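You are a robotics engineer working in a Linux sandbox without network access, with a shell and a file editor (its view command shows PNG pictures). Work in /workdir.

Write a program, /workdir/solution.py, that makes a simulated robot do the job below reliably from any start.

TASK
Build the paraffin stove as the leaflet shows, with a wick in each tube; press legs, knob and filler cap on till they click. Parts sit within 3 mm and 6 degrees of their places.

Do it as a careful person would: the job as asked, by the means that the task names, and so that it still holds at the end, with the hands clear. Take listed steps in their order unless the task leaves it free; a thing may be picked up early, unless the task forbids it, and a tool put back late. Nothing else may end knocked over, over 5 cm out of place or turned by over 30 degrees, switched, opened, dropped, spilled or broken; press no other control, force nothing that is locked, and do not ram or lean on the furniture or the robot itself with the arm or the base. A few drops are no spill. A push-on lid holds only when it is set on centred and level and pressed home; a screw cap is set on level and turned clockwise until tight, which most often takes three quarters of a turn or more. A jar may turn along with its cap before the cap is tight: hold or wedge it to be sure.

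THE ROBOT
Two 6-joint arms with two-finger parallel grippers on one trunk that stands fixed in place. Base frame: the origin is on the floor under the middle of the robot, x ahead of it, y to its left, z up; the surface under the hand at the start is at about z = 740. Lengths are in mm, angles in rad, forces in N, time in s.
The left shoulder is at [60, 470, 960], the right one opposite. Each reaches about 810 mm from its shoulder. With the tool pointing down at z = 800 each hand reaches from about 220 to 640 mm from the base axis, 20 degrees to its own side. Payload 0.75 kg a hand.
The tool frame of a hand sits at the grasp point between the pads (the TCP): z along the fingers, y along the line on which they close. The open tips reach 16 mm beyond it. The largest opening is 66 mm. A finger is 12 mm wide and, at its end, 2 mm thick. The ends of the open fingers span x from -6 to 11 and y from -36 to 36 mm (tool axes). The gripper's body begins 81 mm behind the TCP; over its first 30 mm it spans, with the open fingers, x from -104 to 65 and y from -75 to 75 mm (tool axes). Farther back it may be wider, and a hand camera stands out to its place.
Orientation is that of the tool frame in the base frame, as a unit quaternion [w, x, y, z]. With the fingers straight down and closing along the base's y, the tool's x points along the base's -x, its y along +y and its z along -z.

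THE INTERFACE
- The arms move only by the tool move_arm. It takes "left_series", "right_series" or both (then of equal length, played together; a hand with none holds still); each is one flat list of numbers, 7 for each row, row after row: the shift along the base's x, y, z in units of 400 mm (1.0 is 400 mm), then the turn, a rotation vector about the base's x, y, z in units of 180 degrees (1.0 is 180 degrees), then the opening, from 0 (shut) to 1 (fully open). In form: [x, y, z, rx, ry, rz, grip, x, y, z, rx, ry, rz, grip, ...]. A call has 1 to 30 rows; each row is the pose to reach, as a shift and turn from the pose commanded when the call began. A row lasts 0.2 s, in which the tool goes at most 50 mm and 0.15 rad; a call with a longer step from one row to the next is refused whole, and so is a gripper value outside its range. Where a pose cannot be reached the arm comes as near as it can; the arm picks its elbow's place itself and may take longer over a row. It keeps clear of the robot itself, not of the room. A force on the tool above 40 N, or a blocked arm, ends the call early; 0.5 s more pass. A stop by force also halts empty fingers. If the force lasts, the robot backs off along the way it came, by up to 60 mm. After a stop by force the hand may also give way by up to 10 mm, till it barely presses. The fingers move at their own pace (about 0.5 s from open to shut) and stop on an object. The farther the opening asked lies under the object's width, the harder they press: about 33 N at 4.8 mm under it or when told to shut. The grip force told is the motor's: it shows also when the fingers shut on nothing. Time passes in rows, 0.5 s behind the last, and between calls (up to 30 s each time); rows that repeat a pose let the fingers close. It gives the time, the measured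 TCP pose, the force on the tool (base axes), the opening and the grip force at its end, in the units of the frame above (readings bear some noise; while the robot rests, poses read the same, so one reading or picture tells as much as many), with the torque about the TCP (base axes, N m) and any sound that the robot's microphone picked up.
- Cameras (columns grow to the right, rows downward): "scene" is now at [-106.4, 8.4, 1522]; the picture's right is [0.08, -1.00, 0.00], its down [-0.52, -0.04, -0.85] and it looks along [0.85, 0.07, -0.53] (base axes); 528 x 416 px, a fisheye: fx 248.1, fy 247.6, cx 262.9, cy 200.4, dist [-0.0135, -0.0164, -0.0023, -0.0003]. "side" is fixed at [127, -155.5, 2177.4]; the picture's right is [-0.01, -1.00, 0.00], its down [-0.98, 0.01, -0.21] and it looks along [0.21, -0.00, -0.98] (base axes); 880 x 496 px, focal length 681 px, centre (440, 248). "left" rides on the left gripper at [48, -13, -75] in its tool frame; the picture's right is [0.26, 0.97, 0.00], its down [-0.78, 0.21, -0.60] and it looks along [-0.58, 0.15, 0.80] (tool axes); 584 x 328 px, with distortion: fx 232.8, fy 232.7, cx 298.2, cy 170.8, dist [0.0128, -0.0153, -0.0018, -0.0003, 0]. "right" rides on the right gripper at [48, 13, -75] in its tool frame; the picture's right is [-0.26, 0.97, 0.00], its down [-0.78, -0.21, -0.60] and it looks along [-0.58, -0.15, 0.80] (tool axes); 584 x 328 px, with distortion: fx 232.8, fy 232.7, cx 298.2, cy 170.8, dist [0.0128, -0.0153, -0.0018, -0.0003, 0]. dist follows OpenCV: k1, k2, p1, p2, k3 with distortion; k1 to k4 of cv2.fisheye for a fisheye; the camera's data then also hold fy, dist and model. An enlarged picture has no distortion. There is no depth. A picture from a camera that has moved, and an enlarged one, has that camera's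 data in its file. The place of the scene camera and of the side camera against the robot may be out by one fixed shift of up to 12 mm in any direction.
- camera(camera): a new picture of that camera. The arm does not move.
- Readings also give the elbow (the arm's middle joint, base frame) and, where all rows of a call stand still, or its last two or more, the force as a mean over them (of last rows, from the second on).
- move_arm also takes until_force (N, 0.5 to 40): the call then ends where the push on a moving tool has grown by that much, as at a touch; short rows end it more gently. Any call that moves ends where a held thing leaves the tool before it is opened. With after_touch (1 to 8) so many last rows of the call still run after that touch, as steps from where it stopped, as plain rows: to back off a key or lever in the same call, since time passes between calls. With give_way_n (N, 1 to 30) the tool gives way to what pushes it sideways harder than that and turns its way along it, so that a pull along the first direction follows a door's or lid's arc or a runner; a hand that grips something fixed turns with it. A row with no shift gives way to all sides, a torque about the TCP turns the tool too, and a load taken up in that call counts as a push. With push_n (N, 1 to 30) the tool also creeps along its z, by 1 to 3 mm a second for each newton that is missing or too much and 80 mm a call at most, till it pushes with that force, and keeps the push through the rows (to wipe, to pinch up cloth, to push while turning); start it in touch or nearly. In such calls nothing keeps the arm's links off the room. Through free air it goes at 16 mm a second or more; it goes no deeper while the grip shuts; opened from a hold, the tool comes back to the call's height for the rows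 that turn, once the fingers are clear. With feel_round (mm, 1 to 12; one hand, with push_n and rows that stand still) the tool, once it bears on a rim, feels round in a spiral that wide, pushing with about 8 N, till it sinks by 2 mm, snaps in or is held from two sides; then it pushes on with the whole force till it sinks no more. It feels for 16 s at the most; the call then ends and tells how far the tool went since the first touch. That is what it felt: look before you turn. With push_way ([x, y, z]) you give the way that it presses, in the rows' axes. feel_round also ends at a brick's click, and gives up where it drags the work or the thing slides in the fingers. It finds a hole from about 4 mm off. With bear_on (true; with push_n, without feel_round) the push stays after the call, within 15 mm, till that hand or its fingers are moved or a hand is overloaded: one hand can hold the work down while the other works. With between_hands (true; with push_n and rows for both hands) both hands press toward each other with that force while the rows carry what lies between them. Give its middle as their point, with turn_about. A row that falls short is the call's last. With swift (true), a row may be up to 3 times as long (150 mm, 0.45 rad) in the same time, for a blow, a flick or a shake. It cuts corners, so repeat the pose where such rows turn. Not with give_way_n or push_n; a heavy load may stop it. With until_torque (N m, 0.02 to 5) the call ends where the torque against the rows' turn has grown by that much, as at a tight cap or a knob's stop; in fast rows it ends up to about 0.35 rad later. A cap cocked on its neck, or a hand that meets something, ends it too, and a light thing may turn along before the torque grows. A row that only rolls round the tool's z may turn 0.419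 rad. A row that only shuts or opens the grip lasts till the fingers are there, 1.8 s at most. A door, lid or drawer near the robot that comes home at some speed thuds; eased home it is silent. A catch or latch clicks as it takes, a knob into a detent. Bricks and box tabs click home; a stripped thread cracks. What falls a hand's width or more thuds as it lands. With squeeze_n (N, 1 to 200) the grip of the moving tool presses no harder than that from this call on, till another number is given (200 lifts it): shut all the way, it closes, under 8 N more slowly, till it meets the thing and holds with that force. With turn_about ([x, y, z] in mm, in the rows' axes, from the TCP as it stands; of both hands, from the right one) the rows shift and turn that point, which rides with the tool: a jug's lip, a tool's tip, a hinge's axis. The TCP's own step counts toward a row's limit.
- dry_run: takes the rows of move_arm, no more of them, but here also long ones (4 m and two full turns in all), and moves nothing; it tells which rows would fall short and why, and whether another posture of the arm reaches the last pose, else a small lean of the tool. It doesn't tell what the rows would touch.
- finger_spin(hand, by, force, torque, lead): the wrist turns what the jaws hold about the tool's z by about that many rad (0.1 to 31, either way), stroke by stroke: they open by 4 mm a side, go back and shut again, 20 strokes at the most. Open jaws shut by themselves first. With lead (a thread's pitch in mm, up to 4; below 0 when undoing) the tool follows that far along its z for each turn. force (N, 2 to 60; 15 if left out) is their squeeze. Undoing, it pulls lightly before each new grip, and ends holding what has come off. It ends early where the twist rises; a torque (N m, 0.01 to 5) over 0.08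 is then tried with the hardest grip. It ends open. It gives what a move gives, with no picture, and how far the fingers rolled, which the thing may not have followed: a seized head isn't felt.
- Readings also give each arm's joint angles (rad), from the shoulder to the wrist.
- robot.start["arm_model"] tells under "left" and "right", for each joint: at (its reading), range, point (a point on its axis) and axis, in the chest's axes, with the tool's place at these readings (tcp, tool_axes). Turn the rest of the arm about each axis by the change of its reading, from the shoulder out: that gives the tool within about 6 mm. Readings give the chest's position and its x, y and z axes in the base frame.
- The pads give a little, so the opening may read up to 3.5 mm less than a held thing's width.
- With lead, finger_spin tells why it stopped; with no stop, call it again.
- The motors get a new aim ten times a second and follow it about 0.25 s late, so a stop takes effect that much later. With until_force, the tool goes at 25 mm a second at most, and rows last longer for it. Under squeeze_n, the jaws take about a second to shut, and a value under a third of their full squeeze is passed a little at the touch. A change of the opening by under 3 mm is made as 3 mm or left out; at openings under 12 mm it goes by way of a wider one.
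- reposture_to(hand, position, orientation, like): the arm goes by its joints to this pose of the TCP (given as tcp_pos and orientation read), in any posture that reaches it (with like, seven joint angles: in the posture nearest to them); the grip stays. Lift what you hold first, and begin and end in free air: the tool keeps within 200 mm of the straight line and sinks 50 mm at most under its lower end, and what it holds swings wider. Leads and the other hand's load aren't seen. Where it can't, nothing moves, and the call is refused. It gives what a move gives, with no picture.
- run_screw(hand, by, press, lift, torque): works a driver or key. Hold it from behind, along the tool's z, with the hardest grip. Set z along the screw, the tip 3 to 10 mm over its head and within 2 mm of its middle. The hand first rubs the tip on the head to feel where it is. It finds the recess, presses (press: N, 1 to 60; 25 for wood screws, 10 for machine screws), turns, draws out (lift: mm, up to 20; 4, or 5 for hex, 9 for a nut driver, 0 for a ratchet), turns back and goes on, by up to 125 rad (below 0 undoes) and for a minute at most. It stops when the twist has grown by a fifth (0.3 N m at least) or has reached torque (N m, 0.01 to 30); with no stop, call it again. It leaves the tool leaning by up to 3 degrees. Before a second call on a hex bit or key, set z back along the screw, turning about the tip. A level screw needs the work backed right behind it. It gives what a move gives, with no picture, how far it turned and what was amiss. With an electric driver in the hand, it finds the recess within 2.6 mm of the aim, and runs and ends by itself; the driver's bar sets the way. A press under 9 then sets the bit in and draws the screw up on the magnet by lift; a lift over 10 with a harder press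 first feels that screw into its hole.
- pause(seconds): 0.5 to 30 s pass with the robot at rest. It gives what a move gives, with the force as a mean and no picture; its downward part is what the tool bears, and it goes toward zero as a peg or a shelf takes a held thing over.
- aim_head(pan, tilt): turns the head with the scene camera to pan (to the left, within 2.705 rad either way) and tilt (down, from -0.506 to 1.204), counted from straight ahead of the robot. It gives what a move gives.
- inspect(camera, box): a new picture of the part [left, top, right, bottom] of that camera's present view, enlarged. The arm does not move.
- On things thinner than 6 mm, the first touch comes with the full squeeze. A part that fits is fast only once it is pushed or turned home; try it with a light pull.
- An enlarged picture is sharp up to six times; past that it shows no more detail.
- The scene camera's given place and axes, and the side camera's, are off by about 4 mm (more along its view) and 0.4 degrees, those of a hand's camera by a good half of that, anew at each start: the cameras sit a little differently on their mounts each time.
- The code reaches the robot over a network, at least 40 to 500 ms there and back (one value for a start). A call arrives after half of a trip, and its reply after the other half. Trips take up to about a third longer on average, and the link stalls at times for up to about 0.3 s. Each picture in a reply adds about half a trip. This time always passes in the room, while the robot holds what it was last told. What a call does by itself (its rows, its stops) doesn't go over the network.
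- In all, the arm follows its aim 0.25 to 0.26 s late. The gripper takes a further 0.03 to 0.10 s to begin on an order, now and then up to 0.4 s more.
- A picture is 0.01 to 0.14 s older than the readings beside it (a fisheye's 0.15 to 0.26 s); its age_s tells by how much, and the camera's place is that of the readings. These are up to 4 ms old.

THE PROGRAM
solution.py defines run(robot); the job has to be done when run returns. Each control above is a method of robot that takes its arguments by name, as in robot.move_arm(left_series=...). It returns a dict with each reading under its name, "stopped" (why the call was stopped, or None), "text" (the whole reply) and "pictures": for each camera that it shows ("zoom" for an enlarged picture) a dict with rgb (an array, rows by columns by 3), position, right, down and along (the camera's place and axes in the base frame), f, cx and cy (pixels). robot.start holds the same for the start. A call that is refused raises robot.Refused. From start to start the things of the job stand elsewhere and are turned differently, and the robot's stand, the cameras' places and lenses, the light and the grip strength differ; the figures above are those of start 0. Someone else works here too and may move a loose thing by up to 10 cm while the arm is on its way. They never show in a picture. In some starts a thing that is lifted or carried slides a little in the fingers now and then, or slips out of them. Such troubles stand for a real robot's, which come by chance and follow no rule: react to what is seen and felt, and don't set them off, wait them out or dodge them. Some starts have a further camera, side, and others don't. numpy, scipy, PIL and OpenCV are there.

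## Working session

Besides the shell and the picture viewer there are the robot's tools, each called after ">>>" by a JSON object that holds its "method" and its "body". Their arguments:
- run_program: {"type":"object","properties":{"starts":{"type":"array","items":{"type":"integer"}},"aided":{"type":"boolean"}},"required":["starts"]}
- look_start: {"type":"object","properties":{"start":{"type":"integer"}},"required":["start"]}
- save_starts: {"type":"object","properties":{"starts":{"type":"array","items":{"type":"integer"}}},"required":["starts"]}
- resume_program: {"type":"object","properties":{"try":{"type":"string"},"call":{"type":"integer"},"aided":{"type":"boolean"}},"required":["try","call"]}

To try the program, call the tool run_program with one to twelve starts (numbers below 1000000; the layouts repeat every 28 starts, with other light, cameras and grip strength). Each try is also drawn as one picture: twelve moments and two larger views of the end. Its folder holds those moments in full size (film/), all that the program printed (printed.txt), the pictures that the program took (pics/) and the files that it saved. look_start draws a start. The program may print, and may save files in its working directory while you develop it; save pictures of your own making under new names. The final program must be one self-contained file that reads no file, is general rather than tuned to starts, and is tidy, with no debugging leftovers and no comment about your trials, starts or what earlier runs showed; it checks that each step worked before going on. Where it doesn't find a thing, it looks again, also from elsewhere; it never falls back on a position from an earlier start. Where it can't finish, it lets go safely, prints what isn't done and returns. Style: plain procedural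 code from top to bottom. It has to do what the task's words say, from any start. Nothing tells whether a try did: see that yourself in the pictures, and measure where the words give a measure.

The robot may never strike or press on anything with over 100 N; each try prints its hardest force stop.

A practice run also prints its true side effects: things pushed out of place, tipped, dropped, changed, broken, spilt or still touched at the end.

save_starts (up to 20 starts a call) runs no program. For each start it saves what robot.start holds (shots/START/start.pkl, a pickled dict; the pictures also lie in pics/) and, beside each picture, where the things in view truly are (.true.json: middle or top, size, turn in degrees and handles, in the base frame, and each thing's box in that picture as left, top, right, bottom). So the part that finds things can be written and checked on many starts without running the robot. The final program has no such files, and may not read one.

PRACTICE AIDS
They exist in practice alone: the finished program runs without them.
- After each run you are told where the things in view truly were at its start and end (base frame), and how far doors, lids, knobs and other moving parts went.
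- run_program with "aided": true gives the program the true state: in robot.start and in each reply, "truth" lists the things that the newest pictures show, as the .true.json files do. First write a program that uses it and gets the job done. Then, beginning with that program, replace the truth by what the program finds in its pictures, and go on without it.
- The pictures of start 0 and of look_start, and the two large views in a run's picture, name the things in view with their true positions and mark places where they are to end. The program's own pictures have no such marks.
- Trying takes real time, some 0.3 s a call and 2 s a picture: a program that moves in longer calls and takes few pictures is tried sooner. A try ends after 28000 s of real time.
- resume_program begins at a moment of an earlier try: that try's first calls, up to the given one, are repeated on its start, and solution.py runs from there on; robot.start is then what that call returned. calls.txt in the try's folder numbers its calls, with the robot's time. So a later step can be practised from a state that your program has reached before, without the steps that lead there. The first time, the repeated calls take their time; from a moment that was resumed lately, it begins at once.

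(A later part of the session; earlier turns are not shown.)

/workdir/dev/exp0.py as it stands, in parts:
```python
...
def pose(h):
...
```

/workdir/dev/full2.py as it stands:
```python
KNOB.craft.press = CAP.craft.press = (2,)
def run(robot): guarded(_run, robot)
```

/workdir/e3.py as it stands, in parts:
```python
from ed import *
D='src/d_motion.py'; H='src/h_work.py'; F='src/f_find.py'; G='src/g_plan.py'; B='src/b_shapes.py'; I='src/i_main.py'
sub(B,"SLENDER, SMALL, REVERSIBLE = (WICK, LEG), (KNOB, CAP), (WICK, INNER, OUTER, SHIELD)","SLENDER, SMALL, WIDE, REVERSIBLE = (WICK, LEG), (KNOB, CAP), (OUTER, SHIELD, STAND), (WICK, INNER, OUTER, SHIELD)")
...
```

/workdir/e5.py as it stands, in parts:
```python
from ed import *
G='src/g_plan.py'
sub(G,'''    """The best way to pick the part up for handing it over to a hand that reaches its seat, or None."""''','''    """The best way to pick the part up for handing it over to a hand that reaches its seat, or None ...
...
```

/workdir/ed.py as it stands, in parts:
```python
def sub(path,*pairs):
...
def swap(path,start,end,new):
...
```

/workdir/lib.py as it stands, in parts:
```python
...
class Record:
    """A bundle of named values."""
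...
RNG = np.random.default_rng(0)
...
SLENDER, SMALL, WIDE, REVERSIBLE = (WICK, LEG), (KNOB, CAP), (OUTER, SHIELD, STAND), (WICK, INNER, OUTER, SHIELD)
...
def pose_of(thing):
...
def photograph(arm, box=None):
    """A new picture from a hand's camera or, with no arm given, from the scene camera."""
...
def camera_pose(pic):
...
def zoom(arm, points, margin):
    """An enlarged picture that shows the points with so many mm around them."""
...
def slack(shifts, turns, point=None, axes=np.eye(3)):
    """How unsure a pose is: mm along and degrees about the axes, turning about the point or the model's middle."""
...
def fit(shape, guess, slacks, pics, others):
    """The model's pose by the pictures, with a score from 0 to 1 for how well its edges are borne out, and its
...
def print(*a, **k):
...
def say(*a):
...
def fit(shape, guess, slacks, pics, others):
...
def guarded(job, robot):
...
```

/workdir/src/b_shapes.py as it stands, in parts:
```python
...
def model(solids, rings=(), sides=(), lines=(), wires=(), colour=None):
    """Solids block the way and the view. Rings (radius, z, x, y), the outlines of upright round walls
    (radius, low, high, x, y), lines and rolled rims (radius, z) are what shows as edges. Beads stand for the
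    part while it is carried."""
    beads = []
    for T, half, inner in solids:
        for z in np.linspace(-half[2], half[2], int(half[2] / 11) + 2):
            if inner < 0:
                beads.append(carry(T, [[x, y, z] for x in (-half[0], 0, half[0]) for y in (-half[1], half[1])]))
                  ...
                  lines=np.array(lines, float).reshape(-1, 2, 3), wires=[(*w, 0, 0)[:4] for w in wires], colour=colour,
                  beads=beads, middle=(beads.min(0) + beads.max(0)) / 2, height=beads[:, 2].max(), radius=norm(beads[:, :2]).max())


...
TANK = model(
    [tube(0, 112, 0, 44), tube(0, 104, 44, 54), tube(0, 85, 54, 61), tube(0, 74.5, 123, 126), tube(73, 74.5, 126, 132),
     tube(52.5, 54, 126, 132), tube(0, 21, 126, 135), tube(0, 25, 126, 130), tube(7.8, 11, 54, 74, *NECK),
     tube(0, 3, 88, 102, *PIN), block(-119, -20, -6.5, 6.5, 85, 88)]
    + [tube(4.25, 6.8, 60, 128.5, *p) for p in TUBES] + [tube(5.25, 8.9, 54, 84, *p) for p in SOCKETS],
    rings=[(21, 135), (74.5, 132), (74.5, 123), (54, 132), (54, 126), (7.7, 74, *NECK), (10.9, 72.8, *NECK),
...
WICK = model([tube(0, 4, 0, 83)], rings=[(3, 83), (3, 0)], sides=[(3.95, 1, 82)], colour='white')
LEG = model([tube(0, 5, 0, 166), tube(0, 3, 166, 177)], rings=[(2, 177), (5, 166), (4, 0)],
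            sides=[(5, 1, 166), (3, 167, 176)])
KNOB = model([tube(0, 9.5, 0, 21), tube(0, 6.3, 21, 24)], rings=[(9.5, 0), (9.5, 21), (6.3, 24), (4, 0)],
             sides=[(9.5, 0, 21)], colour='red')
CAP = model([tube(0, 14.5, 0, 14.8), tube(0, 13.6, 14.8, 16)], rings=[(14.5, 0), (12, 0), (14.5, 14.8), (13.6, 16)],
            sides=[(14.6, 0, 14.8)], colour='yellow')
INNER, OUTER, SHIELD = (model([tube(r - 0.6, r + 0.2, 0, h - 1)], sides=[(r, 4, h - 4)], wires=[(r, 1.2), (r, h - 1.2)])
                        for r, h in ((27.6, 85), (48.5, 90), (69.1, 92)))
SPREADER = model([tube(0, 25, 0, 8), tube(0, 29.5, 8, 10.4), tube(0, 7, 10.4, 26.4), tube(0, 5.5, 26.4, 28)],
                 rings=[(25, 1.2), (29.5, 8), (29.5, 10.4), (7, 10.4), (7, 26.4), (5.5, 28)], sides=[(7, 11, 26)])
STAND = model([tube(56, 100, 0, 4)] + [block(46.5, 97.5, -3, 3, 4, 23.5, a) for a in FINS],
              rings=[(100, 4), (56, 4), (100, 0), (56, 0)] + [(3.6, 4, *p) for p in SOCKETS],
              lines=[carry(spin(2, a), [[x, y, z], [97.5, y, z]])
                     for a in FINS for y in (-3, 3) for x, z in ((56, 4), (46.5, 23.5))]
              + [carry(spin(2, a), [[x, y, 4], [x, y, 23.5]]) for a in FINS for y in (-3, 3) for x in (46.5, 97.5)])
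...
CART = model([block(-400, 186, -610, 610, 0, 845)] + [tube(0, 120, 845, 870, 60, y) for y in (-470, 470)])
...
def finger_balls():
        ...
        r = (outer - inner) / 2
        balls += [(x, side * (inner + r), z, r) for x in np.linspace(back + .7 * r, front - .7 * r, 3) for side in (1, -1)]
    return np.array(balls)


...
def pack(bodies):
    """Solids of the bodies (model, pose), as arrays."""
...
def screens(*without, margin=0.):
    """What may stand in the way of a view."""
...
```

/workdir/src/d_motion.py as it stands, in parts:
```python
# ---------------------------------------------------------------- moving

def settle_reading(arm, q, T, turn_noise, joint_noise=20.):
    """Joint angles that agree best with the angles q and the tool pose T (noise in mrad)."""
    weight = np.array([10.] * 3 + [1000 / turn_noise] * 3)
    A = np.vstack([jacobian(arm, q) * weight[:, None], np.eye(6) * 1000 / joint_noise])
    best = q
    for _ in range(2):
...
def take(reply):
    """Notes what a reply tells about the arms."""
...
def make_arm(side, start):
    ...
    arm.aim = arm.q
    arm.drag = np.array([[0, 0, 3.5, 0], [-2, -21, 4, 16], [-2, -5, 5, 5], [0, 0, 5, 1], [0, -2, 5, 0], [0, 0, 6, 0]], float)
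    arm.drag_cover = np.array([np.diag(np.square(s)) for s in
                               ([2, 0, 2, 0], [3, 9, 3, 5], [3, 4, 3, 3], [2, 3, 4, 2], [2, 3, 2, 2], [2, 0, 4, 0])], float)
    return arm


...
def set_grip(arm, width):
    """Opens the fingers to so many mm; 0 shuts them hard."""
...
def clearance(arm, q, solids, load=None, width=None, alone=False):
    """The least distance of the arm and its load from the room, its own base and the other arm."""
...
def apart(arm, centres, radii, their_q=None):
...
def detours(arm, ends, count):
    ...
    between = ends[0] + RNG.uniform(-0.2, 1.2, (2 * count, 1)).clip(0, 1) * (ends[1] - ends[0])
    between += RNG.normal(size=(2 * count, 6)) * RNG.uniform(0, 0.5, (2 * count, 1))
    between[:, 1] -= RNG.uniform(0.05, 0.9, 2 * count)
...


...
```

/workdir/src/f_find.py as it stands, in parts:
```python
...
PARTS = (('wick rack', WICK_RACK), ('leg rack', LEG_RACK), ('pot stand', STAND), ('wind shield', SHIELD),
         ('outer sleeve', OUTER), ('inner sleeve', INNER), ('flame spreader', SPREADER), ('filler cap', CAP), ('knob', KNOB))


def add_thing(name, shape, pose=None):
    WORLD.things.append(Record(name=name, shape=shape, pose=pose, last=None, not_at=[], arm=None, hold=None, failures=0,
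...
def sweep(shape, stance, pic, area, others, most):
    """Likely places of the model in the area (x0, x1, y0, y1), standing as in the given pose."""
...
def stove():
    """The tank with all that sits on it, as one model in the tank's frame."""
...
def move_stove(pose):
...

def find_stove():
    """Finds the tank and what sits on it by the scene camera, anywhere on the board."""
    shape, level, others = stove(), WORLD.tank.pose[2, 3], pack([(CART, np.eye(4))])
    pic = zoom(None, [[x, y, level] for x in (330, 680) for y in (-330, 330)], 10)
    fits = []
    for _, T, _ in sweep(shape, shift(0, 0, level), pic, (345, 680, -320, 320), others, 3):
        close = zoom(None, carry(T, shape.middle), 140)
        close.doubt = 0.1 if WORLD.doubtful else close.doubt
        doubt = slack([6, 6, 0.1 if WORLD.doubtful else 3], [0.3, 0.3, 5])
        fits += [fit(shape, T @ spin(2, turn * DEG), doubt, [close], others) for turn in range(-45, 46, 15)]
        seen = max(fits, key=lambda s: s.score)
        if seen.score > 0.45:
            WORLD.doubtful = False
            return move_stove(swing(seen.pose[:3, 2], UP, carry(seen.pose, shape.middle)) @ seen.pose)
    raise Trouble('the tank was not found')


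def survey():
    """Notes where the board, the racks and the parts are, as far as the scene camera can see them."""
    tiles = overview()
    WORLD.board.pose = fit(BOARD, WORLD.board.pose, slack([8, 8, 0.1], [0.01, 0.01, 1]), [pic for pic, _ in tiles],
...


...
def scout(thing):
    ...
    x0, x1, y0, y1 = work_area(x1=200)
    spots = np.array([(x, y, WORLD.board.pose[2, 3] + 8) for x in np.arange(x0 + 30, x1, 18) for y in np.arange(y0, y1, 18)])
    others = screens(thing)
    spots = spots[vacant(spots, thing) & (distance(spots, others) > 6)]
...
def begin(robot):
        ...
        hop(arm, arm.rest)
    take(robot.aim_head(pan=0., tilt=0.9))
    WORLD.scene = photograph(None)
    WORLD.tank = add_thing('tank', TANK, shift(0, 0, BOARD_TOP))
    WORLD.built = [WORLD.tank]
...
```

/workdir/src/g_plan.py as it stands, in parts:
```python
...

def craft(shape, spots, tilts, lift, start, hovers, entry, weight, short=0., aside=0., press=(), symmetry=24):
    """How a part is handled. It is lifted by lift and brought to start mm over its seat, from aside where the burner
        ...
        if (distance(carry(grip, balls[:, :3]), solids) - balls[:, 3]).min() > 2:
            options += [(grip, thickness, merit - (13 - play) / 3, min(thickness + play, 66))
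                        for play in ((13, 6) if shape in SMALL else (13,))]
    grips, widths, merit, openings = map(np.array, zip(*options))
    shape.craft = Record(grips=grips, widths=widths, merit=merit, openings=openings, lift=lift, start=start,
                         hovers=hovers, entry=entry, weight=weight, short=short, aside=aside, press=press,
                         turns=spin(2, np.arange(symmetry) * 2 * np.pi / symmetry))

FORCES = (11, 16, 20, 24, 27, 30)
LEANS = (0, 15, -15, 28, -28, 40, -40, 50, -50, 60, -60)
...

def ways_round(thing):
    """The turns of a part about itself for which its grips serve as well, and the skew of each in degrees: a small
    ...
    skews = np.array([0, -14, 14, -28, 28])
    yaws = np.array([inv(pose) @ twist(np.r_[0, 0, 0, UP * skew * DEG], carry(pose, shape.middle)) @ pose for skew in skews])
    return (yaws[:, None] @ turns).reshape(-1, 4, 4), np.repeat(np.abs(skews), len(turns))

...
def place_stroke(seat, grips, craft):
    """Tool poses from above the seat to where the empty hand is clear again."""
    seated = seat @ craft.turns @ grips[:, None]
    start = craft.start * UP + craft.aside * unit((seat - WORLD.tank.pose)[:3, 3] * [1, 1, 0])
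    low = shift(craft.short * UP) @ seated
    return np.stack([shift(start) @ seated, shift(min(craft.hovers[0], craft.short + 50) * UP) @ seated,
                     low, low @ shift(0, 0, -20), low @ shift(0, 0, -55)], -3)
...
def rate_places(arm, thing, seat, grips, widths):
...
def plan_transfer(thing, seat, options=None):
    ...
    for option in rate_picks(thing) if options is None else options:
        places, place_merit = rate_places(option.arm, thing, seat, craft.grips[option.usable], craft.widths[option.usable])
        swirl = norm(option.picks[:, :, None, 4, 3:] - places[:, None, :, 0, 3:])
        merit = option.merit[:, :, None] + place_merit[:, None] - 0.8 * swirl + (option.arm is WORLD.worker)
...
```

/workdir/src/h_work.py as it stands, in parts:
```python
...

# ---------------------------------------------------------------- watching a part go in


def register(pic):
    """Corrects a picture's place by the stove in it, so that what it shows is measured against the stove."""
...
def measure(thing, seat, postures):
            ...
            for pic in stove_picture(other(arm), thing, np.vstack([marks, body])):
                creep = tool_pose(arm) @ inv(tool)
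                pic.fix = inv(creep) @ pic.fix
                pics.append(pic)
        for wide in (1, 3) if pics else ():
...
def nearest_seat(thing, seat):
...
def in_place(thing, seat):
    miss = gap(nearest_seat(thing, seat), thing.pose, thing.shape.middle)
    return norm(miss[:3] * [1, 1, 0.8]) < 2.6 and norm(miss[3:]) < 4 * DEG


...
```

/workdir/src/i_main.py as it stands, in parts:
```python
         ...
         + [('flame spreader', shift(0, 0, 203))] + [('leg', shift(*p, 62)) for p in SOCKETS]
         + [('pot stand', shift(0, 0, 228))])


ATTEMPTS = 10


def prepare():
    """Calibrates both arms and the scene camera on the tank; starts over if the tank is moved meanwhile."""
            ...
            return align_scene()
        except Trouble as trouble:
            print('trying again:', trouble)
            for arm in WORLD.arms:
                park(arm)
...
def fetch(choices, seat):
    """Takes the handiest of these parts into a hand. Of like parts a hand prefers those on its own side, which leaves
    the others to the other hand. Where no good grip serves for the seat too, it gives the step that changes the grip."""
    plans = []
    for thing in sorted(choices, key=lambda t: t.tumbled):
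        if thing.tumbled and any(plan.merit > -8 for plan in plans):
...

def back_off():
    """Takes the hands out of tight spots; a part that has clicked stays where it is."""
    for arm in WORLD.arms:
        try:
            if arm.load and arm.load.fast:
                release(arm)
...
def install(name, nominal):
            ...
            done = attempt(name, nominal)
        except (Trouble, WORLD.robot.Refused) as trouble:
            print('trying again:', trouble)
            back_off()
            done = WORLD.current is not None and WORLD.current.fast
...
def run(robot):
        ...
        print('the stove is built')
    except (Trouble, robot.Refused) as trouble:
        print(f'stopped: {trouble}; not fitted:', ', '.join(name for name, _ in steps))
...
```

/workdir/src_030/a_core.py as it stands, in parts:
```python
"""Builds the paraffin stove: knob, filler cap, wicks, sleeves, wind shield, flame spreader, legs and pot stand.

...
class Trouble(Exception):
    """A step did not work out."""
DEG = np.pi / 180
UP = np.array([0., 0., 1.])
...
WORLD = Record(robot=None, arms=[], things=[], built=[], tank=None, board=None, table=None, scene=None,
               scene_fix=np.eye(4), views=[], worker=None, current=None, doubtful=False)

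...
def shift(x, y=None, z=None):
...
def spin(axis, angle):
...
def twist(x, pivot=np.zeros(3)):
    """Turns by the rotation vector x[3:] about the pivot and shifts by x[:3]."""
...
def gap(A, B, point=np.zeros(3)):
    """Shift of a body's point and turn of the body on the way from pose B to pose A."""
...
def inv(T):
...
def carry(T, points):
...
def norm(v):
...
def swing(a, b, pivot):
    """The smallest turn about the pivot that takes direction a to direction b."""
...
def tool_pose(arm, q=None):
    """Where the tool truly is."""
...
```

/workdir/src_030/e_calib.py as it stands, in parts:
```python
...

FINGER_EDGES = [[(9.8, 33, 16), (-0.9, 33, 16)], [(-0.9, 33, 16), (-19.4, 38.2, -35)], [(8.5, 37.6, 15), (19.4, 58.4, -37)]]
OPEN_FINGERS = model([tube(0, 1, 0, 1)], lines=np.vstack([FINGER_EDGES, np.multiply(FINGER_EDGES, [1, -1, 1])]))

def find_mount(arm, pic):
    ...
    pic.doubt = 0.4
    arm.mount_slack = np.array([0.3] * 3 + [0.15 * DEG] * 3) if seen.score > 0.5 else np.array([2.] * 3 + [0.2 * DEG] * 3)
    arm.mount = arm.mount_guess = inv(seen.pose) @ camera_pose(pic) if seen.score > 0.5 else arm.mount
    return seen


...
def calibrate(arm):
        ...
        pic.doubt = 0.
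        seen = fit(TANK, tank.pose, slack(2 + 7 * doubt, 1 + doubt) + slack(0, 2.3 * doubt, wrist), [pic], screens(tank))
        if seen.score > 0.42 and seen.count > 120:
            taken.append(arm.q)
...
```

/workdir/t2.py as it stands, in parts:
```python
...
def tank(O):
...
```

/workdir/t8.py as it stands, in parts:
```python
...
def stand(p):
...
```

```bash
cd /workdir && rm -rf src_031 && cp -r src src_031 && cat ed.py && python3 - <<'E'
from ed import *
sub('src/a_core.py', """               scene_fix=np.eye(4), views=[], worker=None, current=None, doubtful=False)""",
"""               scene_fix=np.eye(4), tank_guess=None, errors=None, views=[], worker=None, current=None, doubtful=False)""",
'''"""Builds the paraffin stove: knob, filler cap, wicks, sleeves, wind shield, flame spreader, legs and pot stand.''',
'''"""Builds the paraffin stove: filler cap, knob, wicks, sleeves, wind shield, flame spreader, legs and pot stand.''')
sub('src/b_shapes.py', """                  beads=beads, middle=(beads.min(0) + beads.max(0)) / 2, height=beads[:, 2].max(), radius=norm(beads[:, :2]).max())""",
"""                  beads=beads, middle=(beads.min(0) + beads.max(0)) / 2, height=beads[:, 2].max(),
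                  radius=norm(beads[:, :2]).max())""",
"""        balls += [(x, side * (inner + r), z, r) for x in np.linspace(back + .7 * r, front - .7 * r, 3) for side in (1, -1)]""",
"""        along = np.linspace(back + .7 * r, front - .7 * r, 3)
        balls += [(x, side * (inner + r), z, r) for x in along for side in (1, -1)]""")
sub('src/d_motion.py', """    arm.drag = np.array([[0, 0, 3.5, 0], [-2, -21, 4, 16], [-2, -5, 5, 5], [0, 0, 5, 1], [0, -2, 5, 0], [0, 0, 6, 0]], float)
    arm.drag_cover = np.array([np.diag(np.square(s)) for s in
                               ([2, 0, 2, 0], [3, 9, 3, 5], [3, 4, 3, 3], [2, 3, 4, 2], [2, 3, 2, 2], [2, 0, 4, 0])], float)
""", """    arm.drag = np.array(DRAG, float)
    arm.drag_cover = np.array([np.diag(np.square(doubt)) for doubt in DRAG_DOUBT], float)
""", """# ---------------------------------------------------------------- moving

""", """# ---------------------------------------------------------------- moving

DRAG = ([0, 0, 3.5, 0], [-2, -21, 4, 16], [-2, -5, 5, 5], [0, 0, 5, 1], [0, -2, 5, 0], [0, 0, 6, 0])
DRAG_DOUBT = ([2, 0, 2, 0], [3, 9, 3, 5], [3, 4, 3, 3], [2, 3, 4, 2], [2, 3, 2, 2], [2, 0, 4, 0])


""")
sub('src/e_calib.py', """FINGER_EDGES = [[(9.8, 33, 16), (-0.9, 33, 16)], [(-0.9, 33, 16), (-19.4, 38.2, -35)], [(8.5, 37.6, 15), (19.4, 58.4, -37)]]""",
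"""FINGER_EDGES = [[(9.8, 33, 16), (-0.9, 33, 16)], [(-0.9, 33, 16), (-19.4, 38.2, -35)],
                [(8.5, 37.6, 15), (19.4, 58.4, -37)]]""",
"""    arm.mount_slack = np.array([0.3] * 3 + [0.15 * DEG] * 3) if seen.score > 0.5 else np.array([2.] * 3 + [0.2 * DEG] * 3)
    arm.mount = arm.mount_guess = inv(seen.pose) @ camera_pose(pic) if seen.score > 0.5 else arm.mount
    return seen
""", """    arm.mount_slack = np.repeat([0.3, 0.15 * DEG] if seen.score > 0.5 else [2., 0.2 * DEG], 3)
    arm.mount = arm.mount_guess = inv(seen.pose) @ camera_pose(pic) if seen.score > 0.5 else arm.mount
""", """        seen = fit(TANK, tank.pose, slack(2 + 7 * doubt, 1 + doubt) + slack(0, 2.3 * doubt, wrist), [pic], screens(tank))
""", """        slacks = slack(2 + 7 * doubt, 1 + doubt) + slack(0, 2.3 * doubt, wrist)
        seen = fit(TANK, tank.pose, slacks, [pic], screens(tank))
""")
sub('src/f_find.py', """         ('outer sleeve', OUTER), ('inner sleeve', INNER), ('flame spreader', SPREADER), ('filler cap', CAP), ('knob', KNOB))
""", """         ('outer sleeve', OUTER), ('inner sleeve', INNER), ('flame spreader', SPREADER), ('filler cap', CAP),
         ('knob', KNOB))
HEAD_AIMS = ((0., 0.9), (0.2, 0.8), (-0.2, 0.8))
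""", """    spots = np.array([(x, y, WORLD.board.pose[2, 3] + 8) for x in np.arange(x0 + 30, x1, 18) for y in np.arange(y0, y1, 18)])
""", """    level = WORLD.board.pose[2, 3] + 8
    spots = np.array([(x, y, level) for x in np.arange(x0 + 30, x1, 18) for y in np.arange(y0, y1, 18)])
""", """    take(robot.aim_head(pan=0., tilt=0.9))
    WORLD.scene = photograph(None)
    WORLD.tank =""", """    WORLD.tank =""")
swap('src/f_find.py', 'def find_stove():', 'def survey():', '''def find_stove():
    """Finds the tank and what sits on it by the scene camera, anywhere on the board; turns the head if need be."""
    shape, level, others = stove(), WORLD.tank.pose[2, 3], pack([(CART, np.eye(4))])
    doubt = slack([6, 6, 0.1 if WORLD.doubtful else 3], [0.3, 0.3, 5])
    for pan, tilt in HEAD_AIMS:
        take(WORLD.robot.aim_head(pan=pan, tilt=tilt))
        WORLD.scene = photograph(None)
        pic = zoom(None, [[x, y, level] for x in (330, 680) for y in (-330, 330)], 10)
        for _, T, _ in sweep(shape, shift(0, 0, level), pic, (345, 680, -320, 320), others, 3):
            close = zoom(None, carry(T, shape.middle), 140)
            close.doubt = 0.1 if WORLD.doubtful else close.doubt
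            fits = [fit(shape, T @ spin(2, turn * DEG), doubt, [close], others) for turn in range(-45, 46, 15)]
            seen = max(fits, key=lambda s: s.score)
            if seen.score > 0.45:
                WORLD.doubtful = False
                return move_stove(swing(seen.pose[:3, 2], UP, carry(seen.pose, shape.middle)) @ seen.pose)
    raise Trouble('the tank was not found')


''')
s=open('src/g_plan.py').read()
s=s.replace('def craft(shape,','def handling(shape,').replace('\ncraft(','\nhandling(')
open('src/g_plan.py','w').write(s)
swap('src/g_plan.py', 'handling(KNOB', 'def ways_round', '''handling(KNOB, [(0, 0, 14, 19, 0)], (45, 0, 15, 30, 55, 65, 75, 85, 95, 110, 135), 50, 45, [24], 14, 0.1, press=FORCES)
handling(CAP, [(0, 0, 11, 29, 0), (0, 0, 14, 29, 3)], (20, 0, 10, 30, 40, 50, 60, 70, 135), 50, 23, [21], 11.5, 0.3,
         aside=35, press=FORCES[:3])
handling(WICK, [(0, 0, 73, 8, 0)], (60, 20, 30, 40, 50, 70, 80), 60, 101, [76], 66, 0.05, short=10, symmetry=60)
handling(INNER, [(0, 0, 66, 56, 0)], (50, 20, 30, 40, 60, 70, 80), 50, 53, [28], 9, 0.6)
handling(OUTER, [(0, 48.6, 79, 2, 0), (0, 48.6, 83, 2, 2)], LEANS, 50, 102, [100, 20], 6, 1.1)
handling(SHIELD, [(0, 69.2, 81, 2, 0), (0, 69.2, 85, 2, 2)], LEANS, 50, 107, [105, 20], 6, 1.6)
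handling(SPREADER, [(0, 0, 21, 14, 0)], (30, 0, 15, 40, 50, 60, 70), 50, 43, [18], 8, 0.8)
handling(LEG, [(0, 0, 161, 10, 0), (0, 0, 167, 10, 4), (0, 0, 175, 7.5, 9)], (60, 30, 40, 50, 70, 80, 90),
         70, 54, [32], 22, 1., press=FORCES, symmetry=48)
handling(STAND, [(a, 78, h, 44, demerit) for a in range(0, 120, 8) for h, demerit in ((-3.5, -2), (-1, 0), (3, 14))],
         LEANS, 50, 42, [20], 11, 4., symmetry=3)


''')
sub('src/g_plan.py', """    yaws = np.array([inv(pose) @ twist(np.r_[0, 0, 0, UP * skew * DEG], carry(pose, shape.middle)) @ pose for skew in skews])
""", """    middle = carry(pose, shape.middle)
    yaws = np.array([inv(pose) @ twist(np.r_[0, 0, 0, UP * skew * DEG], middle) @ pose for skew in skews])
""", """        places, place_merit = rate_places(option.arm, thing, seat, craft.grips[option.usable], craft.widths[option.usable])
""", """        grips, widths = craft.grips[option.usable], craft.widths[option.usable]
        places, place_merit = rate_places(option.arm, thing, seat, grips, widths)
""")
sub('src/h_work.py', """                creep = tool_pose(arm) @ inv(tool)
                pic.fix = inv(creep) @ pic.fix
""", """                drift = tool_pose(arm) @ inv(tool)
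                pic.fix = inv(drift) @ pic.fix
""", """watching a part go in


def""", """watching a part go in

def""", """    miss = gap(nearest_seat(thing, seat), thing.pose, thing.shape.middle)
    return norm(miss[:3] * [1, 1, 0.8]) < 2.6 and norm(miss[3:]) < 4 * DEG
""", '''    """A part can stand proud of its seat, but hardly sink below it."""
    miss = gap(thing.pose, nearest_seat(thing, seat), thing.shape.middle)
    return norm(miss[:3] * [1, 1, 0.8 if miss[2] > 0 else 0.35]) < 2.7 and norm(miss[3:]) < 4 * DEG
''')
sub('src/i_main.py', """         + [('pot stand', shift(0, 0, 228))])


ATTEMPTS = 10
""", """         + [('pot stand', shift(0, 0, 227.5))])
ATTEMPTS = 10
""", """        except (Trouble, WORLD.robot.Refused) as trouble:
            print('trying again:', trouble)
            back_off()""", """        except setbacks() as trouble:
            print('trying again:', trouble)
            back_off()""", """        except Trouble as trouble:
            print('trying again:', trouble)
            for arm""", """        except setbacks() as trouble:
            print('trying again:', trouble)
            for arm""", """        except Trouble as trouble:
            print('while backing off:'""", """        except setbacks() as trouble:
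            print('while backing off:'""", """        except (Trouble, WORLD.robot.Refused) as trouble:
            print('while clearing""", """        except setbacks() as trouble:
            print('while clearing""", """    except (Trouble, robot.Refused) as trouble:""", """    except setbacks() as trouble:""",
"""def prepare():""", '''def setbacks():
    """What may go wrong in a step: a check fails, a call is refused, or a fit has no solution."""
    return Trouble, WORLD.robot.Refused, ValueError


def prepare():''', """    back_off()
    for arm in WORLD.arms:
        try:
            if arm.load:
                set_down""", """    back_off()
    for arm in WORLD.arms if WORLD.board else ():
        try:
            if arm.load:
                set_down""")
E
awk 'length>120 {print FILENAME": "FNR": "length}' src/[a-z]_*.py; python3 -m pyflakes --version 2>&1 | head -1
```

```text
def sub(path,*pairs):
    path='/workdir/src/'+path if '/' not in path else path
    s=open(path).read()
    for a,b in zip(pairs[::2],pairs[1::2]):
        assert s.count(a)==1,(path,a,s.count(a)); s=s.replace(a,b)
    open(path,'w').write(s)
def swap(path,start,end,new):
    path='/workdir/src/'+path if '/' not in path else path
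    s=open(path).read(); a=s.index(start); b=s.index(end,a+1) if end else len(s)
    open(path,'w').write(s[:a]+new+s[b:])
src/d_motion.py: 232: 122
src/i_main.py: 48: 121
python3.13: No module named pyflakes
```

```bash
cd /workdir && python3 - <<'E'
from ed import *
sub('src/d_motion.py', """    between += RNG.normal(size=(2 * count, 6)) * RNG.uniform(0, 0.5, (2 * count, 1))""", """    between += RNG.normal(size=(2 * count, 6)) * RNG.uniform(0, 0.5, (2 * count, 1))""")
E
sed -n 232p src/d_motion.py; sed -n 48p src/i_main.py
cat > unused.py <<'E'
import ast,glob,re,collections
s=''.join(open(f).read() for f in sorted(glob.glob('/workdir/src/[a-z]_*.py')))
t=ast.parse(s)
loads=collections.Counter(n.id for n in ast.walk(t) if isinstance(n,ast.Name) and isinstance(n.ctx,ast.Load))
for n in t.body:
    names=[n.name] if isinstance(n,(ast.FunctionDef,ast.ClassDef)) else [m.id for m in ast.walk(n) if isinstance(m,ast.Name) and isinstance(m.ctx,ast.Store)] if isinstance(n,ast.Assign) else []
    for k in names:
        if not loads[k]: print('unused global',k)
top={n.name for n in t.body if isinstance(n,ast.FunctionDef)}
for f in [n for n in ast.walk(t) if isinstance(n,ast.FunctionDef)]:
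    st={m.id for m in ast.walk(f) if isinstance(m,ast.Name) and isinstance(m.ctx,ast.Store)}|{a.arg for a in f.args.args}
    ld={m.id for m in ast.walk(f) if isinstance(m,ast.Name) and isinstance(m.ctx,ast.Load)}
    for k in st-ld-{'_'}: print('unused local',f.name,k)
    for k in st&top: print('shadows',f.name,k)
attrs=collections.Counter(n.attr for n in ast.walk(t) if isinstance(n,ast.Attribute) and isinstance(n.ctx,ast.Load))
for n in ast.walk(t):
    if isinstance(n,ast.Call) and getattr(n.func,'id','')=='Record':
        for k in n.keywords:
            if not attrs[k.arg]: print('unused field',k.arg)
E
python3 unused.py
cat > dev/drops.py <<'E'
# practice only: opens the fingers during a carry to stand for a slip
DROP = Record(rng=None, todo={}, seen=set())
_hop = hop
def hop(arm, q, splits=2):
    t = arm.load; step = len(WORLD.built)
    if t is not None and DROP.todo.get(step) is not None:
        goal = tool_pose(arm, q)[:3, 3]; length = norm(goal - tool_pose(arm)[:3, 3])
        if DROP.todo[step] > length:
            DROP.todo[step] -= length
            if norm((goal - WORLD.tank.pose[:3, 3])[:2]) < 130 and step < 18 and step + 1 not in DROP.todo: DROP.todo[step + 1] = DROP.rng.uniform(20, 250)
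        else:
            share = min(DROP.todo.pop(step) / length, 1)
            _hop(arm, arm.q + share * (q - arm.q))
            say('DROP', t.name, carry(inv(WORLD.tank.pose) @ pose_of(t), t.shape.middle).round())
            arm.load = None; set_grip(arm, arm.width + 8); arm.load = t; set_grip(arm, 0)
    return _hop(arm, q, splits)
def run(robot):
    DROP.rng = np.random.default_rng(int(abs(robot.start['left_tcp_pos'][0] * 1000 + robot.start['right_tcp_pos'][1] * 70)))
    for step in (DROP.rng.choice([1, 2, 3, 5, 7, 9]), DROP.rng.choice([11, 12, 13, 14, 15, 16, 17])): DROP.todo[int(step)] = DROP.rng.uniform(20, 300)
    guarded(_run, robot)
E
./build.sh dev/drops.py; V=1 N=18 timeout 500 python3 dry.py 11 2>&1 | tail -5 | cut -c1-600
```

```text
        return np.c_[clearance(arm, path, solids, load, alone=True), apart(arm, centres[:, :-3], radii[:-3]) - 20, height]
    the others to the other hand. Where no good grip serves for the seat too, it gives the step that changes the grip."""
unused global run
shadows handling play
shadows handling press
shadows place_stroke seated
11 [-202   -9] [-202  -68] 70s hops 137 plays 222 fi:r-5(t30uh11) kn:r-7(t75dh14) wi:l-4(t50dh73) wi:l-2(t60uh73) wi:l-4(t50dh73) wi:l-1(t60dh73) wi:l-2(t50dh73) wi:l-1(t50dh73) wi:l-2(t60dh73) wi:l-1(t40dh73) in:r-0(t50uh66) ou:r-3(t40dh79) wi:r-4(t40dh81) fl:r-0(t40uh21) le:r-5(t50dh161) le:l-0(t70uh161) le:r-0(t50dh161) po:l-0(t0dh-1) r-0(t90dh2) HANDED
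```

```bash
cd /workdir && python3 - <<'E'
from ed import *
sub('src/d_motion.py', """        return np.c_[clearance(arm, path, solids, load, alone=True), apart(arm, centres[:, :-3], radii[:-3]) - 20, height]
""", """        between = apart(arm, centres[:, :-3], radii[:-3]) - 20
        return np.c_[clearance(arm, path, solids, load, alone=True), between, height]
""")
sub('src/i_main.py', '''    """Takes the handiest of these parts into a hand. Of like parts a hand prefers those on its own side, which leaves
    the others to the other hand. Where no good grip serves for the seat too, it gives the step that changes the grip."""
''', '''    """Takes the handiest of these parts into a hand. Of like parts a hand prefers those on its own side, which leaves
    the others to the other hand. Where no good grip serves for the seat too, it returns the step that will change
    the grip."""
''')
sub('src/g_plan.py', """            options += [(grip, thickness, merit - (13 - play) / 3, min(thickness + play, 66))
                        for play in ((13, 6) if shape in SMALL else (13,))]""", """            options += [(grip, thickness, merit - (13 - extra) / 3, min(thickness + extra, 66))
                        for extra in ((13, 6) if shape in SMALL else (13,))]""",
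"aside=0., press=(), symmetry", "aside=0., forces=(), symmetry", "aside=aside, press=press,", "aside=aside, forces=forces,",
"0.1, press=FORCES)", "0.1, forces=FORCES)", "aside=35, press=FORCES[:3]", "aside=35, forces=FORCES[:3]", "1., press=FORCES,", "1., forces=FORCES,",
"""    seated = seat @ craft.turns @ grips[:, None]
""", """    home = seat @ craft.turns @ grips[:, None]
""", """    low = shift(craft.short * UP) @ seated
    return np.stack([shift(start) @ seated, shift(min(craft.hovers[0], craft.short + 50) * UP) @ seated,""",
"""    low = shift(craft.short * UP) @ home
    return np.stack([shift(start) @ home, shift(min(craft.hovers[0], craft.short + 50) * UP) @ home,""")
import glob
for f in glob.glob('src/[a-z]_*.py')+['dev/full2.py']:
    s=open(f).read(); open(f,'w').write(s.replace('craft.press','craft.forces'))
E
python3 unused.py; grep -n "craft.forces" src/*.py | cut -c1-140; ./build.sh dev/drops.py; V=1 N=3 timeout 500 python3 dry.py 11 2>&1 | tail -5 | cut -c1-600
```

```text
unused global run
src/d_motion.py:36:    if WORLD.current and WORLD.current.shape.craft.forces and ('snap' in heard or 'click' in heard):
src/h_work.py:358:            if not craft.forces or press(arm, thing, aligned(thing, seat), craft.forces):
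src/i_main.py:92:    if thing and not thing.arm and not thing.shape.craft.forces and in_place(thing, seat_for(name, nominal)):
src/i_main.py:102:        return thing.fast if thing.shape.craft.forces else seated(thing, seat)
11 [-202   -9] [-202  -68] 15s hops 32 plays 40 fi:r-5(t30uh11) kn:r-7(t75dh14) wi:l-4(t50dh73)
```

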